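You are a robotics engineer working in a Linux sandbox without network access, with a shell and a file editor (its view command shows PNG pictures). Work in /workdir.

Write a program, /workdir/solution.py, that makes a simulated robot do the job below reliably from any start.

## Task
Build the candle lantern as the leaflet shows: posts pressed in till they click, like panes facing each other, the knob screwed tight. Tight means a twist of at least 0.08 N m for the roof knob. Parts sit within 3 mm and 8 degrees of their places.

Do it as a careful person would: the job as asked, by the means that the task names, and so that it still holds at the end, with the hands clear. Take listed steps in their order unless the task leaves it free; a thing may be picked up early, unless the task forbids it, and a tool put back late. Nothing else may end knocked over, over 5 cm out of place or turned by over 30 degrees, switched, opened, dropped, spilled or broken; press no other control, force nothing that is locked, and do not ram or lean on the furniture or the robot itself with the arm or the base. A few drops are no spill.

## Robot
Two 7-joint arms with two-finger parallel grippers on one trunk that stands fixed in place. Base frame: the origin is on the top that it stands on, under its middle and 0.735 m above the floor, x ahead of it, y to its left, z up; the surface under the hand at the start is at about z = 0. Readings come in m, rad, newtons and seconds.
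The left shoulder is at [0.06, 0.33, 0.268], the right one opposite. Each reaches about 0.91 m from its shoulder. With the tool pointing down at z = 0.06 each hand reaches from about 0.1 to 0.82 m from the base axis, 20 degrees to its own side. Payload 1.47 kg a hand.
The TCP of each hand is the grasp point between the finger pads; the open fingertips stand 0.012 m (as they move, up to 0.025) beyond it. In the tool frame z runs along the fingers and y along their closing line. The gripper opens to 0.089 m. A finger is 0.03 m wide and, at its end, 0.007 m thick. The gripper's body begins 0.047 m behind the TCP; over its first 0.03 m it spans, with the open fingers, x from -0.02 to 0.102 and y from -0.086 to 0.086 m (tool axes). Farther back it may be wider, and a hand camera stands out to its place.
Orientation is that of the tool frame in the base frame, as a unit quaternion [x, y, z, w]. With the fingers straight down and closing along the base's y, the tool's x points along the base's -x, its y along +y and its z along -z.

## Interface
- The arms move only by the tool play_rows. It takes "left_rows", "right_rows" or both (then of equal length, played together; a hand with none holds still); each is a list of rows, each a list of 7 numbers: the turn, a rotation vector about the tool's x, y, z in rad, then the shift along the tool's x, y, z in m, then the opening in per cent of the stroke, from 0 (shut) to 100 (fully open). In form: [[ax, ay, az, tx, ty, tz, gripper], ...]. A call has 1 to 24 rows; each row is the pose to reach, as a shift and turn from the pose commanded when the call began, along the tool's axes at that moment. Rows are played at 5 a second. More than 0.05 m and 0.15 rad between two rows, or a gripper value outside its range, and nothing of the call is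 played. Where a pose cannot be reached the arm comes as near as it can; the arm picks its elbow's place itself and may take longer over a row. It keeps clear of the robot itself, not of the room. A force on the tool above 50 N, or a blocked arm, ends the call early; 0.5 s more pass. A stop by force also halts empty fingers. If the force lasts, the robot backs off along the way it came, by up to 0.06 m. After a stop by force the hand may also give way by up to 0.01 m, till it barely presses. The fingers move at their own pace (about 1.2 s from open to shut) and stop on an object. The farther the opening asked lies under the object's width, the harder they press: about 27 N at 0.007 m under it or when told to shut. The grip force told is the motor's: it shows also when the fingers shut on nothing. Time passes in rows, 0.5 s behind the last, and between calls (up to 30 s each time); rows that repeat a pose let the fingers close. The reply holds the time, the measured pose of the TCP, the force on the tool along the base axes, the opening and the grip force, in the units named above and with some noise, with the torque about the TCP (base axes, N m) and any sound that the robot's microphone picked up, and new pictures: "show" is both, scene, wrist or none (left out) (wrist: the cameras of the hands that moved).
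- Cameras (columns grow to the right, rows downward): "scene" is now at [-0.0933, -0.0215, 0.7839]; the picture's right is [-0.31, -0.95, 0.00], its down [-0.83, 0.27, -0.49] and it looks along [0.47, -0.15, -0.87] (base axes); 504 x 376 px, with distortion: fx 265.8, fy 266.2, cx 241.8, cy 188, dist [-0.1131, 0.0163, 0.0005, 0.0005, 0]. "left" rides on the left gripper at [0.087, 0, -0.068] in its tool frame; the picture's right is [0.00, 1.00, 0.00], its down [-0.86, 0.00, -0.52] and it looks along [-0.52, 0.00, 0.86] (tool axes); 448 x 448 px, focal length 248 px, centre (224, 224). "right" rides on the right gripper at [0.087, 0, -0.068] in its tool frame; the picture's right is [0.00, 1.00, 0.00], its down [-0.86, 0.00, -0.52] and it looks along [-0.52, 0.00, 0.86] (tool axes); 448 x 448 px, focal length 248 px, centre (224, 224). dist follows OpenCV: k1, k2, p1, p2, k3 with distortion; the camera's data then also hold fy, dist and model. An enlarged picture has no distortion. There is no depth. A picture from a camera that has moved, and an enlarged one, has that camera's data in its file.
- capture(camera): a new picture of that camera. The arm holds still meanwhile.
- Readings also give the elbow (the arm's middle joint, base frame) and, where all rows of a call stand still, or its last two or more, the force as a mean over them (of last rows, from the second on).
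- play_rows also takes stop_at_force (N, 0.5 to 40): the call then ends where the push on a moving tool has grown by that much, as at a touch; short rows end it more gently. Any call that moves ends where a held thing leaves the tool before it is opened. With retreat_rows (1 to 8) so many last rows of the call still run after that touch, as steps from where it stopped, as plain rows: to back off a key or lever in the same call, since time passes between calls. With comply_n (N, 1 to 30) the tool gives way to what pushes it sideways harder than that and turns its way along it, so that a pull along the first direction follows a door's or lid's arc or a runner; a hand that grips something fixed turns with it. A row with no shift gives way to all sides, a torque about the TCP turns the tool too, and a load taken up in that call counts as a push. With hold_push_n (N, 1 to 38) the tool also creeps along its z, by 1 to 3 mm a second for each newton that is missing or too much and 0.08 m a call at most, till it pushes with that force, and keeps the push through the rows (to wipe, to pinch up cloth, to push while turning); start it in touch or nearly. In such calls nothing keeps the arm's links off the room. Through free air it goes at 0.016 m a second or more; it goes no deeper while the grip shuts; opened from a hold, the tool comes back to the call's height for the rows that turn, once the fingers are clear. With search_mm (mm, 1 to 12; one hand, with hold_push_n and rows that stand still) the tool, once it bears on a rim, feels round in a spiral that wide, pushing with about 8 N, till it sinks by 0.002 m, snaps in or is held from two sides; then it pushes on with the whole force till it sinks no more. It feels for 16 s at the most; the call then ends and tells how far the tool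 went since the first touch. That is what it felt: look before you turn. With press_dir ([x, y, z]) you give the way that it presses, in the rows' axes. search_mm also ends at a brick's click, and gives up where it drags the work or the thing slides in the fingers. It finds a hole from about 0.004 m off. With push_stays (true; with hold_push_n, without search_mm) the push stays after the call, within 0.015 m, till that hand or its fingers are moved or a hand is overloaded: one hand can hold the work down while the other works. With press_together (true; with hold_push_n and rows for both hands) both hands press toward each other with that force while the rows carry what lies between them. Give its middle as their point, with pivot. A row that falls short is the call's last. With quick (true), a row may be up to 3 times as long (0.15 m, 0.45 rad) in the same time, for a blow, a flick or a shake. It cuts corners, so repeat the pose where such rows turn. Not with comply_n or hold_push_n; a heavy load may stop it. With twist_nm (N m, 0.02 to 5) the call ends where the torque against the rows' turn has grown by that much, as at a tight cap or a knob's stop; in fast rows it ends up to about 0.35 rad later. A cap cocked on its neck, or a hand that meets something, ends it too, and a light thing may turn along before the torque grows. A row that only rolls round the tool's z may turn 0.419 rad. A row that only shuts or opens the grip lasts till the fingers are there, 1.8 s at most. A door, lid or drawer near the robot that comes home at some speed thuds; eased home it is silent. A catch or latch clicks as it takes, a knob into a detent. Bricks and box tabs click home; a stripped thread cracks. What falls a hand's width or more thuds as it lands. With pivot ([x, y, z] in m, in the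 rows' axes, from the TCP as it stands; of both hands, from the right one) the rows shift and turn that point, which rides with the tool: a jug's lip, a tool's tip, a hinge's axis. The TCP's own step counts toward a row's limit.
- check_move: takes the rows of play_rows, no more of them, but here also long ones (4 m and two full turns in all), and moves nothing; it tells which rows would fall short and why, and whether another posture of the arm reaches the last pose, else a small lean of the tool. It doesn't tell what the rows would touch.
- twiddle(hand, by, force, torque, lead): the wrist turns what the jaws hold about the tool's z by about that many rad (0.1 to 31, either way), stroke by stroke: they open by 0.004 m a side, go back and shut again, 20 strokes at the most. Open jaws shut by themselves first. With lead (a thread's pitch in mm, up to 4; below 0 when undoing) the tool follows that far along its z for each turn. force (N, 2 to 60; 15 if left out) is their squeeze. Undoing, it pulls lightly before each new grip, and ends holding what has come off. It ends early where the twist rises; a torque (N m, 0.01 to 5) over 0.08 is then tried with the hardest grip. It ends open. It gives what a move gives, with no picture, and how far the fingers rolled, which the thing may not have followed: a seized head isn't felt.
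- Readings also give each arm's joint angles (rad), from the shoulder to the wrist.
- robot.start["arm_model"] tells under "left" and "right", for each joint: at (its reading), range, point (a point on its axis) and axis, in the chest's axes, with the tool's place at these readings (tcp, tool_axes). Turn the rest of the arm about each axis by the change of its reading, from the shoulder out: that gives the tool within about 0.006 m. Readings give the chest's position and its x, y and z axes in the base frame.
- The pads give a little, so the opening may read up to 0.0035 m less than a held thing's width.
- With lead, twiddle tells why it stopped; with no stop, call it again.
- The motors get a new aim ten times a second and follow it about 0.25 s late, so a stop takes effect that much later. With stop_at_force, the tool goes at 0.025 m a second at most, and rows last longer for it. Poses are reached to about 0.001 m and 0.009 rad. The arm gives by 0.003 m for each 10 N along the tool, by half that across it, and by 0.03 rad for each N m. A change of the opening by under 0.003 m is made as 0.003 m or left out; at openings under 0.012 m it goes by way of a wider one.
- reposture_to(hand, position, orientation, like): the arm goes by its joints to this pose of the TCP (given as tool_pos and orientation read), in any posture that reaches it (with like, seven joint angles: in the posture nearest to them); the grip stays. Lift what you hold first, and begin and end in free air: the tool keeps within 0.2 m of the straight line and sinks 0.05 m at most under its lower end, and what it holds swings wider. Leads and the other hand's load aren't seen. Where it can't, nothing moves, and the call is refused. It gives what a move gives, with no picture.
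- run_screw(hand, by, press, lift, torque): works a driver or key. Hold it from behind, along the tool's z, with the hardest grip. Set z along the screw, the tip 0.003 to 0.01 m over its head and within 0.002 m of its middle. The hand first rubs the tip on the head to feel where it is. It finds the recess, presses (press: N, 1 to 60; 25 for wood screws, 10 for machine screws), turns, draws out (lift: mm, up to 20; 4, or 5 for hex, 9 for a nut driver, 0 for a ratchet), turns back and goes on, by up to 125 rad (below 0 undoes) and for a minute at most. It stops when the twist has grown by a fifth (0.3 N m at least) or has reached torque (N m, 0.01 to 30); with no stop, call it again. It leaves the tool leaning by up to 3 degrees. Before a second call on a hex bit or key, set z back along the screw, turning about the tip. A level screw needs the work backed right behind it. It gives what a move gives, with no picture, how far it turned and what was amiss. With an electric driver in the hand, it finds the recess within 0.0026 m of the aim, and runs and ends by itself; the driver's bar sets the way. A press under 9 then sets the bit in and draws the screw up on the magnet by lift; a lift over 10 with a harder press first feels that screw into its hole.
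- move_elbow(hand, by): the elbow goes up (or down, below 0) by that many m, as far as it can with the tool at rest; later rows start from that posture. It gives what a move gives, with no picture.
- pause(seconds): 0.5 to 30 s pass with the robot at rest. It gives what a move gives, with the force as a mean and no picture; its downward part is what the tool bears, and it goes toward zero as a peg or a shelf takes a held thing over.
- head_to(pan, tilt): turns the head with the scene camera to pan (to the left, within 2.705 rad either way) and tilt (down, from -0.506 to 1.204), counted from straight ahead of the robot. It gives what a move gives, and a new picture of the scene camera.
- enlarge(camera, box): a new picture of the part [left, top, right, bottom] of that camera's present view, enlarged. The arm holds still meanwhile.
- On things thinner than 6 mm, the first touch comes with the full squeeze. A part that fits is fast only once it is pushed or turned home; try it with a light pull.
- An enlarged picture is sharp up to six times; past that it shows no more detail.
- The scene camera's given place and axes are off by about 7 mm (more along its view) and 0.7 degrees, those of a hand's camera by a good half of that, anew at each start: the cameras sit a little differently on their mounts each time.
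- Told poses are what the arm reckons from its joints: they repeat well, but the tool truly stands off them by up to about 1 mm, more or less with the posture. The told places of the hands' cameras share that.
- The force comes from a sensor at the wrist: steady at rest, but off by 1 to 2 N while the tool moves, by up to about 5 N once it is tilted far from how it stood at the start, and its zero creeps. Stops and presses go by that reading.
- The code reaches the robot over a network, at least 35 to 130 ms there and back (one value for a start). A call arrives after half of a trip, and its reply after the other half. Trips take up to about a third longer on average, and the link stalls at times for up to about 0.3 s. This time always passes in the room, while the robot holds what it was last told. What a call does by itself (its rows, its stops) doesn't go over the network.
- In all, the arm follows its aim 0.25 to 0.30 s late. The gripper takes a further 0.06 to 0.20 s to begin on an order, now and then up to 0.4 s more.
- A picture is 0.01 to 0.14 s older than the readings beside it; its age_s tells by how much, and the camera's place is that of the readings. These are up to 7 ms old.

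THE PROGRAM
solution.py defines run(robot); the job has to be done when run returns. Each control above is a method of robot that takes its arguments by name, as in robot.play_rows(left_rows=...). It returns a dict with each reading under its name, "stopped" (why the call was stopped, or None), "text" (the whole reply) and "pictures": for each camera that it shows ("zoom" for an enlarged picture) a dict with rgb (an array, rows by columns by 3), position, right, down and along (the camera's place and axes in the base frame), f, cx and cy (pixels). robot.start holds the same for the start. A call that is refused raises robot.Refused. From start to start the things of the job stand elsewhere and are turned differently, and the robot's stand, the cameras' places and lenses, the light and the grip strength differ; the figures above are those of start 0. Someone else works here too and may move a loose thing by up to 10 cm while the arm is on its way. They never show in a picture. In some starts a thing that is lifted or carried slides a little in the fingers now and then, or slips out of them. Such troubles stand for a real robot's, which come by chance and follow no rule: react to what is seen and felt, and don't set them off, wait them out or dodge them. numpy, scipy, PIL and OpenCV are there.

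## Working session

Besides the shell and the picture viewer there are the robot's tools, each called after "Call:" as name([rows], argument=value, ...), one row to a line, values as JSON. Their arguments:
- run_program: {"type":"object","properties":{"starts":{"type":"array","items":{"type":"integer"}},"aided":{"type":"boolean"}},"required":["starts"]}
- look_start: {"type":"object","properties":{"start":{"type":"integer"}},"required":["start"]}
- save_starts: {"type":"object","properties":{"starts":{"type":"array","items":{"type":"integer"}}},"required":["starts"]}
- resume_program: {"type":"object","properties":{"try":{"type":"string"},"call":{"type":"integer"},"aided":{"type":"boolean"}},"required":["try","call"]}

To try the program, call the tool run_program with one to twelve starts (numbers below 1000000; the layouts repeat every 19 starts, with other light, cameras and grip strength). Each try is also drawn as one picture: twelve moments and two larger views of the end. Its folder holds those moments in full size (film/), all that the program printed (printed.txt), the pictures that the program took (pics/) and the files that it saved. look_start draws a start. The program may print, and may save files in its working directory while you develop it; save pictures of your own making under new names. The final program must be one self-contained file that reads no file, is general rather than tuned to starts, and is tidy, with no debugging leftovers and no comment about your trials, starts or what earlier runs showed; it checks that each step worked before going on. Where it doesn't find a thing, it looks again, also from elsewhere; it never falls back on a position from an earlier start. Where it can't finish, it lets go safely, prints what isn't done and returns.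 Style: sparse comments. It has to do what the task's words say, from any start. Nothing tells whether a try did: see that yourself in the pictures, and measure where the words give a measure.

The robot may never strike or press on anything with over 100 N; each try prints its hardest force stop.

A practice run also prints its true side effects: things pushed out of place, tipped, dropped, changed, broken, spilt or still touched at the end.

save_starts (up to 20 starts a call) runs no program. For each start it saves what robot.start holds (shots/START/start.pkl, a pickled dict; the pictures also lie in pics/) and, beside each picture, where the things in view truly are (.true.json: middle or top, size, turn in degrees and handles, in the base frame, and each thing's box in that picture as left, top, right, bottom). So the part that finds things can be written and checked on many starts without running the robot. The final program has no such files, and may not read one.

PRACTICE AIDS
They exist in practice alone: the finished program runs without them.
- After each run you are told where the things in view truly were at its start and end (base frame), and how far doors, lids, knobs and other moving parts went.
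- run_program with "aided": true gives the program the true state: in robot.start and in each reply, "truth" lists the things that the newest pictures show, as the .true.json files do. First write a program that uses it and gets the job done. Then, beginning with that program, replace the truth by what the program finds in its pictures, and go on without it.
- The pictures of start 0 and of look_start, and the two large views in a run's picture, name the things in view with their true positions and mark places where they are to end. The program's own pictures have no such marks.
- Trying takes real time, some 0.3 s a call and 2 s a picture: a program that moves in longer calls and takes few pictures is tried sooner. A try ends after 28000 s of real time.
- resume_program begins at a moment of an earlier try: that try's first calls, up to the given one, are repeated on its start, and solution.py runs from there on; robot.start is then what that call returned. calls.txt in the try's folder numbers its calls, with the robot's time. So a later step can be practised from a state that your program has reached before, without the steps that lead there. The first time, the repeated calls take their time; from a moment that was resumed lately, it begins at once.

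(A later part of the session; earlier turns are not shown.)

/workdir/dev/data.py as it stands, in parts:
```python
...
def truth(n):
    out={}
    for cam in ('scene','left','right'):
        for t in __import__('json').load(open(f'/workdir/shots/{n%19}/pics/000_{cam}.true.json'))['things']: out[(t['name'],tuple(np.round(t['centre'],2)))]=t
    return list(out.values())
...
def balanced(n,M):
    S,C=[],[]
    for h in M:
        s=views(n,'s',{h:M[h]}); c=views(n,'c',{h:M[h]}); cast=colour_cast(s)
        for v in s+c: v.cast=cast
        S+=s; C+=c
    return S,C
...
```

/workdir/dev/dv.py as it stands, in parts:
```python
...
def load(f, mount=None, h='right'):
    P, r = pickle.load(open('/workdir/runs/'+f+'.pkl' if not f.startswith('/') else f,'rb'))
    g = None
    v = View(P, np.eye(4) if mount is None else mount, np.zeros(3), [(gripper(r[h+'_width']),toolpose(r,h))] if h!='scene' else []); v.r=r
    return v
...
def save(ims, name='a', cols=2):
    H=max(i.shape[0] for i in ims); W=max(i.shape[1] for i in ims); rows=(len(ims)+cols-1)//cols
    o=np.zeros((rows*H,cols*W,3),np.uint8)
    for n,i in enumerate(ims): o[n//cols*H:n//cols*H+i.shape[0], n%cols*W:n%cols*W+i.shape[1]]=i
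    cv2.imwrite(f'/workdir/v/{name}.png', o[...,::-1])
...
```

```bash
cd /workdir && cat src/c_vision.py src/d_arm.py
```

```text
# ---------------------------------------------------------------- pictures

BOARD_GREEN = np.array([-0.34, 0.0, -0.14])


def ramp(value, low, high):
    return np.clip((value - low) / (high - low), 0, 1)


def colour_cast(views):
    """A camera's colour error, judged by the board's green."""
    pixels = np.log(np.concatenate([view.soft.reshape(-1, 3) for view in views]) + 4)
    hues = pixels - pixels[:, 1:2]
    green = (hues[:, 0] < -0.12) & (hues[:, 2] < 0.03) & (pixels[:, 1] > np.log(45))
    return np.median(hues[green], axis=0) - BOARD_GREEN if green.sum() > 500 else np.zeros(3)


class View:
    """A picture with its camera. `mount` and `cast` are that camera's corrections, shared by all its views."""

    def __init__(self, picture, mount, cast, covers=()):
        self.rgb = np.asarray(picture["rgb"])
        axes = np.array([picture[k] for k in ("right", "down", "along")], float).T
        self.told = pose(picture["position"], Rotation.from_matrix(axes).as_matrix())
        self.mount, self.cast, self.covers = mount, cast, list(covers)
        self.f = float(picture["f"])
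        self.centre = np.array([picture["cx"], picture["cy"]], float) - 0.5
        self.size = np.array(self.rgb.shape[1::-1])
        self.soft = cv2.GaussianBlur(self.rgb.astype(np.float32), (0, 0), 0.7)

    @property
    def camera(self):
        return self.told @ self.mount

    def colours(self):
        """For each of the kit's colours, how much each pixel is of it, from 0 to 1."""
        r, g, b = np.moveaxis(np.log(self.soft + 4) - self.cast.astype(np.float32), -1, 0)
        warm, cool, light = r - g, b - g, np.exp(g)
        green = ramp(-warm, 0.12, 0.22)
        yellow = ramp(-cool - 0.6 * np.maximum(warm - 0.35, 0), 0.42, 0.6)
        red = ramp(warm, 0.4, 0.55) * ramp(cool, -0.06, 0)
        glare = ramp(warm + 0.9 * cool, 0.05, 0.11) * ramp(warm, 0.08, 0.13) * ramp(light, 75, 95)
        brown = np.maximum(ramp(warm, 0.3, 0.4), glare) * (1 - red) * (1 - yellow)
        white = ramp(-warm, -0.2, -0.13) * (1 - green) * (1 - glare) * ramp(light, 45, 65)
        return dict(green=green, brass=yellow, orange=yellow, red=red, brown=brown, white=white)

    def pixel(self, local):
        return local[..., :2] / np.maximum(local[..., 2:], 5 * MM) * self.f + self.centre

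    def project(self, points):
        return self.pixel(carry(inverse(self.camera), points))

    def contains(self, pixels, margin=0):
        return ((pixels >= margin) & (pixels <= self.size - 1 - margin)).all(-1)

    def uncovered(self, others):
        """1 where the picture shows neither the gripper nor one of the others, else 0."""
        mask = np.ones(self.size[::-1], np.uint8)
        for shape, place in self.covers + list(others):
            for solid in shape.solids:
                local = carry(inverse(self.camera) @ place, solid.points)
                if local[:, 2].max() > 0.03:
                    outline = cv2.convexHull(self.pixel(local).round().astype(np.int32))
                    cv2.fillConvexPoly(mask, outline, 0)
                    cv2.polylines(mask, [outline], True, 0, int(2 + self.f * 3 * MM / max(local[:, 2].mean(), 0.1)))
        mask[int(self.centre[1] + 0.6 * self.f):] = 0
        return mask


def visible_edges(view, shape, T, camera, others):
    eye = carry(inverse(T), camera[:3, 3])
    sight = unit(eye - shape.at)
    facing1, facing2 = (sight * shape.n1).sum(1) > 0, (sight * shape.n2).sum(1) > 0
    local = carry(inverse(camera) @ T, shape.at)
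    index = np.flatnonzero(((facing1 != facing2) | (facing1 & shape.crease)) & (local[:, 2] > 0.02)
                           & view.contains(view.pixel(local), 3)
                           & (np.abs((sight * shape.tangent).sum(1)) < 0.985))
    index = index[~blocked(eye, shape.at[index], shape.solids, -0.05 * MM)]
    for other, place in view.covers + list(others):
        to_other = inverse(place) @ T
        points = shape.at[index] + 1.5 * MM * sight[index]
        index = index[~blocked(carry(to_other, eye), carry(to_other, points), other.solids, 0.4 * MM)]
    return index


def edge_peaks(view, pixels, normals, reach, count=6):
    """The strongest colour steps along each normal: their offsets in pixels and strengths from 0 to 1."""
    steps = np.arange(-reach - 2, reach + 3)
    line = pixels[:, None] + steps[None, :, None] * normals[:, None]
    along = normals[:, None, ::-1] * [1, -1]
    profile = 0
    for side in (-3, -1.5, 0, 1.5, 3):
        grid = (line + side * along).astype(np.float32)
        profile = profile + cv2.remap(view.soft, grid, None, cv2.INTER_LINEAR, borderMode=cv2.BORDER_REPLICATE) / 5
    step = profile[:, 2:] - profile[:, :-2]
    light = step.mean(-1, keepdims=True)
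    slope = np.sqrt(light[..., 0] ** 2 + 4 * ((step - light) ** 2).sum(-1))
    before, here, after = slope[:, :-2], slope[:, 1:-1], slope[:, 2:]
    floor = np.maximum(0.05 * (profile[:, 2:-2].mean(-1) + 12), 2.5 * np.percentile(slope, 30))
    strength = np.where((here >= before) & (here > after), here ** 2 / (here ** 2 + floor ** 2), 0)
    offset = steps[2:-2] + np.clip(0.5 * (before - after) / np.minimum(before - 2 * here + after, -1e-3), -1, 1)
    best = np.argsort(-strength * (1 - 0.3 * np.abs(steps[2:-2]) / reach), axis=1)[:, :count]
    return np.take_along_axis(offset, best, 1), np.take_along_axis(strength, best, 1)


def fit_edges(views, shape, place, sigma, others=(), rounds=3, starts=40):
    """Finds the parameters that lay the shape's edges on the pictures' edges.

    place(x, view) gives the shape's pose and the camera's; x is 0 +- sigma beforehand.
    Returns x and the share of the edges that the pictures bear out.
    """
    sigma = np.array(sigma, float)
    size = len(sigma)
    x, support = np.zeros(size), 0.0
    random = np.random.default_rng(0)
    for spread in [1.0, 0.3, 0.1, 0.05, 0.05][:rounds]:
        rows = []
        for view in views:
            T, camera = place(x * sigma, view)
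            index = visible_edges(view, shape, T, camera, others)
            if len(index) == 0:
                continue
            at, M = shape.at[index], inverse(camera) @ T
            pixels = view.pixel(carry(M, at))
            normals = unit(view.pixel(carry(M, at + 1e-4 * shape.tangent[index])) - pixels)[:, ::-1] * [1, -1]
            slopes = []
            for step in 0.01 * np.eye(size):
                T, camera = place((x + step) * sigma, view)
                slopes.append(((view.pixel(carry(inverse(camera) @ T, at)) - pixels) * normals).sum(1) / 0.01)
            J = np.array(slopes).T
            reach = int(np.clip(2.5 * spread * np.percentile(norm(J), 80), 5, 70))
            blur = np.maximum(0.7, 0.12 * MM * view.f / carry(M, at)[:, 2])
            rows.append((J, blur, *edge_peaks(view, pixels, normals, reach)))
        if sum(len(r[0]) for r in rows) < 4:
            return x * sigma, 0.0
        J, blur, offset, strength = (np.concatenate(r).astype(np.float32) for r in zip(*rows))
        trust = min(1.0, 60 / len(J))
        steps = random.normal(size=(starts if spread > 0.2 else 6, size)) * spread
        steps[0] = 0
        pairs = (J[:, :, None] * J[:, None, :]).reshape(len(J), -1)
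        for wide in (0.3, 0.2, 0.14, 0.1, 0.07, 0.04, 0.02, 0.01, 0, 0):
            width = blur + wide * spread * norm(J)
            miss = (offset - (steps.astype(np.float32) @ J.T)[..., None]) / width[:, None]
            match = strength / (1 + miss ** 2 / 2) ** 2
            nearest = match.argmax(-1)
            weight = match.max(-1) * trust / width ** 2
            target = offset[np.arange(len(J)), nearest]
            system = (weight @ pairs).reshape(-1, size, size) + np.eye(size)
            steps = np.linalg.solve(system, ((weight * target) @ J - x)[..., None])[..., 0]
        score = match.max(-1).sum(1) * trust - ((x + steps) ** 2).sum(1) / 2
        best = score.argmax()
        x, support = x + steps[best], float(match[best].max(-1).mean())
    return x * sigma, support


def refine(views, shape, T, sigma, others=(), **options):
    """The pose near T that the pictures show; sigma is its doubt in mm and degrees."""
    doubt = np.r_[np.array(sigma[:3]) * MM, np.radians(sigma[3:])]
    x, support = fit_edges(views, shape, lambda x, view: (nudged(T, x, shape.middle), view.camera),
                           doubt + 1e-6, others, **options)
    return nudged(T, x, shape.middle), support


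class Evidence:
    """Rates poses of a shape by how much of its colours they cover in some views."""

    def __init__(self, views, shape, others, samples=150):
        self.views, self.shape = views, shape
        self.places, self.normals, colours, self.area = shape.surface(samples)
        names, self.layer = np.unique(colours, return_inverse=True)
        self.maps = []
        for view in views:
            layers = (np.array([view.colours[name] for name in names]) - 0.5) * view.uncovered(others)
            self.maps.append(np.pad(2 * layers, ((0, 0), (1, 1), (1, 1))))

    def rate(self, poses):
        """The area that agrees less the area that doesn't, and the area seen, summed over the views."""
        gain, seen = np.zeros((2, len(poses)))
        for view, layers in zip(self.views, self.maps):
            M = inverse(view.camera) @ poses
            local = carry(M, self.places)
            facing = np.maximum(0, -(unit(local) * (self.normals @ np.swapaxes(M[:, :3, :3], 1, 2))).sum(-1))
            pixels = (view.pixel(local) + 1.5).clip(0, view.size + 1).astype(int)
            value = layers[self.layer, pixels[..., 1], pixels[..., 0]]
            gain += (facing * value).sum(1)
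            seen += (facing * np.abs(value)).sum(1)
        return gain * self.area, seen * self.area

    def improve(self, T, spread, settle, rounds=14):
        """Climbs from T by random steps that shrink; `settle` sets each tried pose on what bears it."""
        random = np.random.default_rng(0)
        best = T[None]
        for scale in np.geomspace(1, 0.08, rounds):
            steps = random.normal(size=(160, 6)) * spread * scale * (random.random((160, 6)) < 0.6)
            tried = np.r_[best, settle(nudged(best[np.arange(160) % len(best)], steps, self.shape.middle))]
            best = tried[np.argsort(-self.rate(tried)[0])[:6]]
        return best[0]


# ---------------------------------------------------------------- the arms

class Chain:
    """An arm's kinematics, kept to postures with the elbow up and in front of the robot's back."""

    def __init__(self, model, chest):
        self.at = np.array(model["at"])
        self.low, self.high = np.array(model["range"]).T + np.outer((1, -1), [0.1] * 6 + [0.25])
        self.low[3] = 0.7
        self.points = carry(chest, model["point"])
        self.axes = unit(np.array(model["axis"]) @ chest[:3, :3].T)
        self.tool = chest @ pose(model["tcp"], np.array(model["tool_axes"]).T)
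        self.shoulder = self.points[0]

    def forward(self, joints):
        T, points, axes = np.eye(4)[None].repeat(len(joints), 0), [], []
        for point, axis, angle in zip(self.points, self.axes, (joints - self.at).T):
            points.append(carry(T, point))
            axes.append(T[:, :3, :3] @ axis)
            R = turn(np.outer(angle, axis))
            T = T @ pose(point - R @ point, R)
        return T @ self.tool, np.stack(points, 1), np.stack(axes, 1)

    def solve(self, tools, any_roll=False):
        """Joint angles for each tool pose, and how strained they are (inf where out of reach)."""
        joints = np.tile([0, 0.1, 0, 1.7, 0, 1.3, 0.0], (len(tools), 1))
        out = backed(tools, 0.25)[:, :3, 3] - self.shoulder
        joints[:, 0] = np.arctan2(out[:, 1], out[:, 0]) * self.axes[0, 2]
        T, _, axes = self.forward(joints)
        joints[:, 6] = np.arctan2((np.cross(T[:, :3, 0], tools[:, :3, 0]) * axes[:, 6]).sum(1),
                                  (T[:, :3, 0] * tools[:, :3, 0]).sum(1))
        weights = np.array([1, 1, 1, 0.25, 0.25, 0.25])
        for _ in range(16):
            T, points, axes = self.forward(joints)
            miss = step_to(T, tools) * weights
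            J = np.concatenate([np.cross(axes, T[:, None, :3, 3] - points), axes], -1) * weights
            J[:, 2] = 0
            damping = (1e-5 + 0.1 * norm(miss) ** 2)[:, None, None] * np.eye(7)
            joints += np.linalg.solve(J @ np.swapaxes(J, 1, 2) + damping, J @ miss[..., None])[..., 0].clip(-0.6, 0.6)
        joints[:, 4:7:2] = wrap(joints[:, 4:7:2])
        spare = np.minimum(joints - self.low, self.high - joints)[:, :6 if any_roll else 7]
        strain = np.square(np.maximum(0, 1 - spare / 0.4)).sum(1) + 0.2 * np.maximum(0, 0.5 - np.abs(joints[:, 5]))
        return joints, np.where((norm(miss) < 3e-4) & (spare.min(1) > 0) & (points[:, 3, 0] > -0.04), strain, np.inf)

    def links(self, joints):
        """Centres of the balls that hold the arm from the elbow to the flange."""
        T, points, _ = self.forward(joints)
        forearm = points[:, 3, None] + np.linspace(0, 1, 6)[:, None] * (points[:, 4, None] - points[:, 3, None])
        return np.concatenate([forearm, carry(T, [(0, 0, -0.19), (0, 0, -0.25)])], 1)


def percent(width):
    return float(np.clip(width / STROKE * 100, 0, 100))


class Hand:
    """One arm with its gripper and camera."""

    def __init__(self, robot, side):
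        self.robot, self.side, self.reply = robot, side, robot.start
        start = robot.start
        self.chain = Chain(start["arm_model"][side], pose(start["chest position"], np.array(start["chest axes"]).T))
        self.outward = np.sign(self.chain.shoulder[1])
        self.opening = STROKE
        self.mount, self.cast = np.eye(4), np.zeros(3)
        view = View(start["pictures"][side], self.mount, self.cast)
        self.told_lens, self.f, self.size = inverse(self.tool) @ view.told, view.f, view.size
        self.holding, self.held = None, None
        self.sounds = ""

    def reading(self, name):
        return np.array(self.reply[f"{self.side}_{name}"], float)

    @property
    def tool(self):
        return pose(self.reading("tool_pos"), Rotation.from_quat(self.reading("orientation")).as_matrix())

    @property
    def lens(self):
        return self.told_lens @ self.mount

    @property
    def force(self):
        return self.reading("contact_force")

    @property
    def width(self):
        return float(self.reading("width"))

    def call(self, name, **arguments):
        try:
            self.reply = getattr(self.robot, name)(**arguments)
        except self.robot.Refused as refusal:
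            raise Trouble(f"{name} was refused: {refusal}") from None
        self.sounds += " ".join(line for line in self.reply["text"].splitlines() if "heard" in line)
        stopped = self.reply["stopped"] or ""
        if self.holding and ("left the tool" in stopped or self.width < self.opening + 1.2 * MM):
            part, self.holding = self.holding, None
            part.pose, part.lost = self.tool @ self.held, True
            raise Trouble(f"the {part.name} slipped out")
        return stopped

    def play(self, poses, **options):
        """Runs through the poses; returns whether a touch that was asked for ended that."""
        for first in range(0, len(poses), 22):
            moves = inverse(self.tool) @ np.array(poses[first:first + 22])
            rows = [[*map(float, rotvec(M[:3, :3])), *map(float, M[:3, 3]), percent(self.opening)] for M in moves]
            stopped = self.call("play_rows", **{f"{self.side}_rows": rows}, **options)
            if "as much as was asked" in stopped:
                return True
            if stopped:
                raise Trouble(f"the {self.side} arm was stopped: {stopped}")
        return False

    def line(self, goal, stride=0.02, **options):
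        return self.play(between(self.tool, goal, stride), **options)

    def settle(self, goal, within=0.3 * MM):
        for _ in range(3):
            step = step_to(self.tool, goal)
            if norm(step[:3]) < within and norm(step[3:]) < within / 0.1:
                break
            self.play([*between(self.tool, goal, 0.015), goal])

    def reposture(self, tool, joints):
        self.call("reposture_to", hand=self.side, position=tool[:3, 3].tolist(), like=joints.tolist(),
                  orientation=Rotation.from_matrix(tool[:3, :3]).as_quat().tolist())

    def rest(self):
        self.play([self.tool] * 2)

    def grip(self, width):
        self.opening = width
        self.play([self.tool])

    def look(self, points=None, margin=12 * MM):
        """A picture of what the camera sees now, enlarged around the points if there are any."""
        if points is None:
            picture = self.robot.capture(camera=self.side)["pictures"][self.side]
        else:
            local = carry(inverse(self.tool @ self.lens), points)
            pixels = (local[:, :2] / np.maximum(local[:, 2:], 0.02) * self.f + self.size / 2).clip(0, self.size)
            side = np.ptp(pixels, axis=0).max() + 2 * margin * self.f / max(local[:, 2].mean(), 0.05)
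            side = int(np.clip(side, self.size.min() / 6 + 1, self.size.min()))
            corner = ((pixels.min(0) + pixels.max(0) - side) / 2).clip(0, self.size - side).astype(int).tolist()
            picture = self.robot.enlarge(camera=self.side, box=corner + [c + side for c in corner])["pictures"]["zoom"]
        covers = [(gripper(self.width), self.tool)]
        return View(picture, self.mount, self.cast, covers)

    def aimed(self, eye, target, ahead):
        """The tool pose that has the camera look from eye to target, with the fingers toward `ahead`."""
        along = unit(np.subtract(target, eye))
        right = unit(np.cross(ahead, along))
        return pose(eye, np.array([right, np.cross(along, right), along]).T) @ inverse(self.lens)
```

```bash
cd /workdir && cat src/e_moves.py dev/dv.py dev/data.py dev/mock.py dev/e8.py
```

```text
# ---------------------------------------------------------------- getting about

LINK_RADIUS = 0.055
TABLE = Shape([block((-500, 1500), (-1000, 1000), (-300, 0))])
MAST = Shape([block((-100, 65), (-60, 60), (0, 900))])
ARM_FOOT = Shape([block((-75, 75), (-75, 75), (0, 380))])


class Thing:
    def __init__(self, name, shape, place=None):
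        self.name, self.shape, self.pose = name, shape, place
        self.lost = place is None
        self.done = False

    @property
    def middle(self):
        return carry(self.pose, self.shape.middle)

    @property
    def points(self):
        return carry(self.pose, self.shape.points)


def room_for(shape, poses, things):
    return np.min([gap(shape, poses, thing.shape, thing.pose) for thing in things], axis=0)


def room_for_arm(hand, tools, joints, width, things):
    """The least room around the gripper and the arm at each of the poses."""
    links = hand.chain.links(joints)
    room = room_for(gripper(width), tools, things)
    for thing in things:
        room = np.minimum(room, thing.shape.distance(carry(inverse(thing.pose), links)).min(1) - LINK_RADIUS)
    return room


def overhead(hand, tool, joints, level):
    """A posture near the given one with the tool at least that high, drawn in or out as the reach needs."""
    outward = unit((tool[:3, 3] - hand.chain.shoulder) * [1, 1, 0])
    shifts = np.outer([0, -0.02, -0.04, 0.04, -0.07, 0.08, -0.11, -0.16], outward) + UP * max(0, level - tool[2, 3])
    options, strain = hand.chain.solve(shifted(tool, shifts), any_roll=True)
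    if not np.isfinite(strain).any():
        return joints
    found = options[np.isfinite(strain).argmax()]
    found[6] = np.clip(joints[6] + wrap(found[6] - joints[6]), hand.chain.low[6], hand.chain.high[6])
    return found


def sweep(hand, stops):
    """Postures along the joints' way through the stops, close enough together to be played as rows."""
    path = [stops[0]]
    for a, b in zip(stops, stops[1:]):
        probe = hand.chain.forward(np.linspace(a, b, 9))[0]
        steps = step_to(probe[:-1], probe[1:])
        count = int(np.ceil(8 * max(norm(steps[:, :3]).max() / 0.03, norm(steps[:, 3:]).max() / 0.125)))
        path += [*np.linspace(a, b, count + 1)[1:], b]


def route(hand, goal, things, high=False):
    """Postures through which the hand, with what it holds, gets to the goal clear of the things."""
    (start, end), strain = hand.chain.solve(np.array([hand.tool, goal]))
    if not np.isfinite(strain[1]):
        raise Trouble(f"the {hand.side} hand cannot reach {goal[:3, 3].round(2)}")
    actual = hand.reading("joint angles")
    start[6] = actual[6] + wrap(start[6] - actual[6])
    if norm(step_to(hand.chain.forward(start[None])[0][0], hand.tool)) > 0.01:
        start = actual

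    def candidates():
        if not high:
            yield [start, end]
        for level in (0.3, 0.36, 0.42) if high else (0.14, 0.2, 0.25, 0.3, 0.36, 0.42):
            above_start, above_end = overhead(hand, hand.tool, start, level), overhead(hand, goal, end, level)
            yield [start, above_start, above_end, end]

    best = (-np.inf, None)
    for stops in candidates():
        path = sweep(hand, stops)
        path = np.insert(path, range(1, len(path)), (path[1:] + path[:-1]) / 2, axis=0)
        tools = hand.chain.forward(path)[0]
        room = room_for_arm(hand, tools, path, hand.width, things)
        if hand.holding:
            room = np.minimum(room, room_for(hand.holding.shape, tools @ hand.held, things))
        gone = np.r_[0, np.cumsum(norm(np.diff(tools[:, :3, 3], axis=0)))]
        wanted = np.minimum(0.025, np.minimum(room[0] + 0.15 * gone, room[-1] + 0.15 * (gone[-1] - gone)) - 2 * MM)
        if (room >= wanted).all():
            return stops
        if room.min() > min(3 * MM, room[0] - MM, room[-1] - MM):
            best = max(best, ((room - wanted).min(), stops), key=lambda option: option[0])
    if best[1] is None:
        raise Trouble(f"the {hand.side} hand has no clear way to {goal[:3, 3].round(2)}")
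    return best[1]


def travel(hand, goal, things):
    twisted = abs(hand.reading("joint angles")[2]) > 0.7
    stops = route(hand, goal, things, high=twisted)
    if twisted:
        tools = hand.chain.forward(sweep(hand, stops[:2]))[0]
        hand.play(tools)
        hand.reposture(tools[-1], stops[1])
        stops = stops[1:]
    hand.play(hand.chain.forward(sweep(hand, stops))[0])
    if norm(step_to(hand.tool, goal)) > 0.05:
        raise Trouble(f"the {hand.side} hand fell short of {goal[:3, 3].round(2)}")


"""dev helpers: load the sources and pictures, draw overlays"""
import glob, pickle, os, time
exec(''.join(open(f).read() for f in sorted(glob.glob('/workdir/src/[a-z]_*.py'))))
np.set_printoptions(precision=4, suppress=True, linewidth=170)
def toolpose(r,h): return pose(r[h+'_tool_pos'], Rotation.from_quat(r[h+'_orientation']).as_matrix())
def load(f, mount=None, h='right'):
    P, r = pickle.load(open('/workdir/runs/'+f+'.pkl' if not f.startswith('/') else f,'rb'))
    g = None
    v = View(P, np.eye(4) if mount is None else mount, np.zeros(3), [(gripper(r[h+'_width']),toolpose(r,h))] if h!='scene' else []); v.r=r
    return v
def overlay(v, items, others=(), k=2, gamma=0.65, col=(0,255,255)):
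    im = cv2.resize((255*(v.rgb/255.)**gamma).astype(np.uint8), None, fx=k, fy=k, interpolation=cv2.INTER_CUBIC).copy()
    for shape,T in items:
        idx = visible_edges(v, shape, T, v.camera, others)
        for u in v.project(carry(T, shape.at[idx])):
            cv2.circle(im, tuple(np.round(((u+.5)*k-.5)*8).astype(int)), 8, col, -1, cv2.LINE_AA, 3)
    return im
def save(ims, name='a', cols=2):
    H=max(i.shape[0] for i in ims); W=max(i.shape[1] for i in ims); rows=(len(ims)+cols-1)//cols
    o=np.zeros((rows*H,cols*W,3),np.uint8)
    for n,i in enumerate(ims): o[n//cols*H:n//cols*H+i.shape[0], n%cols*W:n%cols*W+i.shape[1]]=i
    cv2.imwrite(f'/workdir/v/{name}.png', o[...,::-1])
def show(T): return 'p %s rv %s' % (np.round(T[:3,3]*1000,2), np.round(np.degrees(rotvec(T[:3,:3])),2))
from dv import *
RUNS={13:'011_start13',**{n:'012_start%d'%n for n in (0,7,8,11,15,18,1,17)}}
def truth(n):
    out={}
    for cam in ('scene','left','right'):
        for t in __import__('json').load(open(f'/workdir/shots/{n%19}/pics/000_{cam}.true.json'))['things']: out[(t['name'],tuple(np.round(t['centre'],2)))]=t
    return list(out.values())
def views(n,kind,M):
    return [load(f'{RUNS[n]}/{h}_{kind}{k}',M[h],h) for h in M for k in range(3 if kind=='s' else 5)]
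def calibrate(V,B,M):
    for sg,r in (([.004]*3+[.01]+[.005]*3+[.008]*3,4),([.001]*3+[.003]+[.001]*3+[.002]*3,3)):
        x,s=fit_edges(V,BASE,lambda x,v:(nudged(B,np.r_[x[:3],0,0,x[3]]),v.camera@pose(x[4:7],turn(x[7:]))),sg,rounds=r)
        B=nudged(B,np.r_[x[:3],0,0,x[3]]); M[:]=M@pose(x[4:7],turn(x[7:]))
    return B,s
if __name__=='__main__':
    cal={}
    for n in RUNS:
        M={h:np.eye(4) for h in ('left','right')}
        for h in M:
            t=time.time(); B,s=calibrate(views(n,'c',{h:M[h]}),flat([0.46+0.05*(n==0)+0.003,-0.034,0.009]),M[h]); print(n,h,show(B),show(M[h]),round(s,2),round(time.time()-t,1))
        cal[n]=M
    pickle.dump(cal,open('cal.pkl','wb'))
    save([v.rgb for v in views(13,'s',M)+views(17,'s',M)],cols=4)
SHEET=[(x,y+dy,z+dz) for x in (-210,210) for y,z in ((-96.5,5),(51,264)) for dy,dz in ((0,0),(1.8,-0.9))]
def world(n):
    out=[]
    for t in truth(n):
        nm=t['name']; c=np.array(t['centre']); yaw=np.radians(t['yaw'])
        sh={'red candle':CANDLE,'orange lantern pane':PANES['orange'],'white lantern pane':PANES['white'],'lantern roof':ROOF,'lantern post':POST,'roof knob':KNOB,'lantern base':BASE}.get(nm)
        if sh is None: continue
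        out.append((nm,sh,flat(c-[0,0,t['size'][2]/2],yaw),t['tilt']))
    return out
def balanced(n,M):
    S,C=[],[]
    for h in M:
        s=views(n,'s',{h:M[h]}); c=views(n,'c',{h:M[h]}); cast=colour_cast(s)
        for v in s+c: v.cast=cast
        S+=s; C+=c
    return S,C
def classes(v,others=()):
    cols=dict(green=(0,90,0),brass=(255,220,0),red=(255,0,0),brown=(255,0,255),white=(120,200,255))
    im=sum(v.colours[k][...,None]*np.array(c) for k,c in cols.items())
    return (np.clip(im,0,255)*(0.35+0.65*v.uncovered(others))[...,None]).astype(np.uint8)
"""kinematic stand-in for the robot, to catch slips before a real try"""
import pickle, numpy as np, sys, os
sys.path.insert(0,'/workdir')
import solution as S
from scipy.spatial.transform import Rotation
class Mock:
    class Refused(Exception): pass
    def __init__(s, n):
        s.start=pickle.load(open(f'/workdir/shots/{n}/start.pkl','rb')); s.start['truth']=[]
        s.r=dict(s.start); s.h={k:S.Hand(s,k) for k in ('left','right')}; s.n=0
    def set(s,side,T,w=None):
        s.r=dict(s.r); s.r[side+'_tool_pos']=T[:3,3]; s.r[side+'_orientation']=Rotation.from_matrix(T[:3,:3]).as_quat()
        q=s.h[side].chain.solve(T[None])[0][0]; q0=np.array(s.r[side+'_joint angles']); q[6]=q0[6]+S.wrap(q[6]-q0[6]); s.r[side+'_joint angles']=q
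        if w is not None: s.r[side+'_width']=w
        s.h[side].reply=s.r
    def play_rows(s,**k):
        side='left' if 'left_rows' in k else 'right'; rows=np.array(k[side+'_rows']); T0=s.h[side].tool; s.n+=1
        d=np.diff(np.r_[np.zeros((1,7)),rows],axis=0); assert len(rows)<=24 and S.norm(d[:,:3]).max()<0.15 and S.norm(d[:,3:6]).max()<0.05,d
        for r in rows[::4].tolist()+[rows[-1]]: s.set(side,T0@S.pose(r[3:6],S.turn(r[:3])),r[6]/100*S.STROKE)
        s.r['time']+=0.2*len(rows)+.5; return s.r
    def reposture_to(s,hand,position,orientation,like):
        s.set(hand,S.pose(position,Rotation.from_quat(orientation).as_matrix())); return s.r
    def capture(s,camera): return dict(s.r,pictures={camera:s.start['pictures'][camera]})
    def enlarge(s,camera,box): return dict(s.r,pictures={'zoom':s.start['pictures'][camera]})
if __name__=='__main__':
    os.makedirs('/tmp/mock',exist_ok=True); os.chdir('/tmp/mock'); S.run(Mock(int(sys.argv[1])))
import pickle
np.set_printoptions(precision=3, suppress=True, linewidth=170)
def run(robot):
    hands = [Hand(robot, s) for s in ('left', 'right')]
    things = [Thing('table', TABLE, pose()), Thing('mast', MAST, pose()), Thing('z', Shape([block((100, 900), (-150, 150), (0, 135))]), pose()), Thing('l', Shape([block((520, 1000), (150, 400), (0, 270))]), pose())]
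    tr = robot.start['truth']; pickle.dump(tr, open('truth.pkl', 'wb'))
    B = np.array([0.46, -0.03, 0.029])
    def snap(h, tag, pts=None):
        v = h.look(pts); v.soft = None; v.covers = []
        pickle.dump((dict(rgb=v.rgb, position=v.told[:3, 3], right=v.told[:3, 0], down=v.told[:3, 1], along=v.told[:3, 2], f=v.f, cx=v.centre[0] + .5, cy=v.centre[1] + .5), {k: x for k, x in h.reply.items() if k != 'pictures'}), open(f'{h.side}_{tag}.pkl', 'wb'))
    def go(h, T, tag):
        travel(h, T, things); h.rest()
        if tag == "park": print(h.reading("elbow"))
    def park(h): go(h, pose((0.38, h.outward * 0.53, 0.34)) @ spin(z=h.outward * 1.7) @ spin(y=np.pi), 'park')
    for h in hands:
        h.line(raised(h.tool, 0.36 - h.tool[2, 3]), 0.04)
    park(hands[1])
    for h in hands:
        s = h.outward
        for k, (eye, tgt, a) in enumerate((((0.27, s * 0.18, 0.45), (0.3, s * 0.03, 0), 0.8), ((0.5, s * 0.2, 0.45), (0.62, s * 0.03, 0), 0.8), ((0.4, -s * 0.05, 0.45), (0.46, s * 0.12, 0), 0.6))):
            go(h, h.aimed(eye, tgt, compass(s * a)), 's%d' % k); snap(h, 's%d' % k)
        for k, (a, tilt) in enumerate(((0.1, 0.55), (1.6, 0.3), (3.1, 0.2), (4.4, 0.55), (3.0, 0.75))):
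            eye = B + 0.26 * (np.cos(tilt) * UP - np.sin(tilt) * compass(s * a))
            try:
                go(h, h.aimed(eye, B, compass(s * a)), 'c%d' % k); snap(h, 'c%d' % k, BASE.points + B - [0, 0, 0.02])
            except Trouble as e: print(e)
        park(h)
```

View /workdir/start0/pics/000_scene.png

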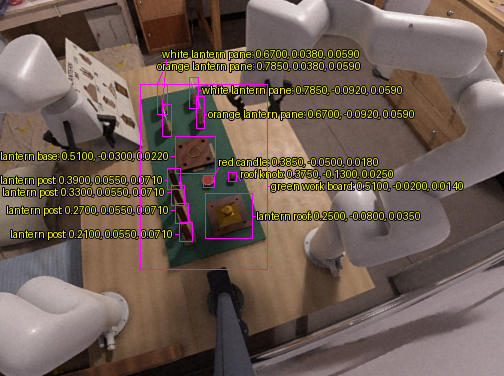

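```bash
cd /workdir/dev && cat > t11.py <<'E'
from data import *
cal=pickle.load(open('cal.pkl','rb'))
S,C=balanced(13,cal[13])
save([v.rgb for v in S],cols=3)
for t in truth(13): print(t)
E
python3 t11.py; ls ../runs
```

```text
{'name': 'red candle', 'centre': [0.288, 0.138, 0.015], 'size': [0.038, 0.038, 0.017], 'yaw': 77.0, 'tilt': 23, 'foot_top_z': [-0.002, 0.031], 'box': [376, 49, 412, 85]}
{'name': 'orange lantern pane', 'centre': [0.62, -0.092, 0.059], 'size': [0.074, 0.003, 0.099], 'yaw': 0.0, 'tilt': 2, 'foot_top_z': [0.009, 0.108], 'box': [210, 254, 216, 325]}
{'name': 'orange lantern pane', 'centre': [0.735, 0.038, 0.059], 'size': [0.074, 0.003, 0.099], 'yaw': 0.0, 'tilt': 2, 'foot_top_z': [0.009, 0.108], 'box': [274, 297, 287, 364]}
{'name': 'white lantern pane', 'centre': [0.735, -0.092, 0.059], 'size': [0.074, 0.003, 0.099], 'yaw': 0.0, 'tilt': 2, 'foot_top_z': [0.009, 0.108], 'box': [212, 297, 217, 364]}
{'name': 'white lantern pane', 'centre': [0.62, 0.038, 0.059], 'size': [0.074, 0.003, 0.099], 'yaw': 0.0, 'tilt': 2, 'foot_top_z': [0.009, 0.108], 'box': [280, 254, 297, 324]}
{'name': 'lantern roof', 'centre': [0.2, -0.08, 0.035], 'size': [0.12, 0.12, 0.052], 'yaw': 0.0, 'tilt': 0, 'foot_top_z': [0.009, 0.061], 'box': [165, 0, 273, 40]}
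{'name': 'lantern post', 'centre': [0.16, 0.055, 0.071], 'size': [0.018, 0.018, 0.12], 'yaw': 0.0, 'tilt': 0, 'foot_top_z': [0.011, 0.131]}
{'name': 'lantern post', 'centre': [0.22, 0.055, 0.071], 'size': [0.018, 0.018, 0.12], 'yaw': 0.0, 'tilt': 0, 'foot_top_z': [0.011, 0.131], 'box': [334, 0, 355, 4]}
{'name': 'lantern post', 'centre': [0.28, 0.055, 0.071], 'size': [0.018, 0.018, 0.12], 'yaw': 0.0, 'tilt': 0, 'foot_top_z': [0.011, 0.131], 'box': [322, 39, 388, 68]}
{'name': 'lantern post', 'centre': [0.34, 0.055, 0.071], 'size': [0.018, 0.018, 0.12], 'yaw': 0.0, 'tilt': 0, 'foot_top_z': [0.011, 0.131], 'box': [313, 106, 366, 135]}
{'name': 'roof knob', 'centre': [0.565, 0.212, 0.013], 'size': [0.028, 0.028, 0.031], 'yaw': -35.0, 'tilt': 72, 'foot_top_z': [-0.011, 0.037], 'box': [369, 239, 390, 254]}
{'name': 'lantern base', 'centre': [0.46, -0.03, 0.022], 'size': [0.12, 0.12, 0.025], 'yaw': 0.0, 'tilt': 0, 'foot_top_z': [0.009, 0.034], 'box': [213, 156, 296, 230]}
{'name': 'green work board', 'centre': [0.46, -0.02, 0.014], 'size': [0.74, 0.3, 0.027], 'yaw': 0.0, 'tilt': 0, 'foot_top_z': [0.0, 0.027], 'box': [140, 0, 403, 336]}
002_start1
003_start1
004_start1
005_start1
006_start1
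007_start1
008_start10
008_start14
008_start16
008_start3
008_start6
008_start9
009_start1
010_start11
010_start13
010_start18
010_start2
010_start7
010_start8
011_start13
012_start0
012_start1
012_start11
012_start15
012_start17
012_start18
012_start7
012_start8
```

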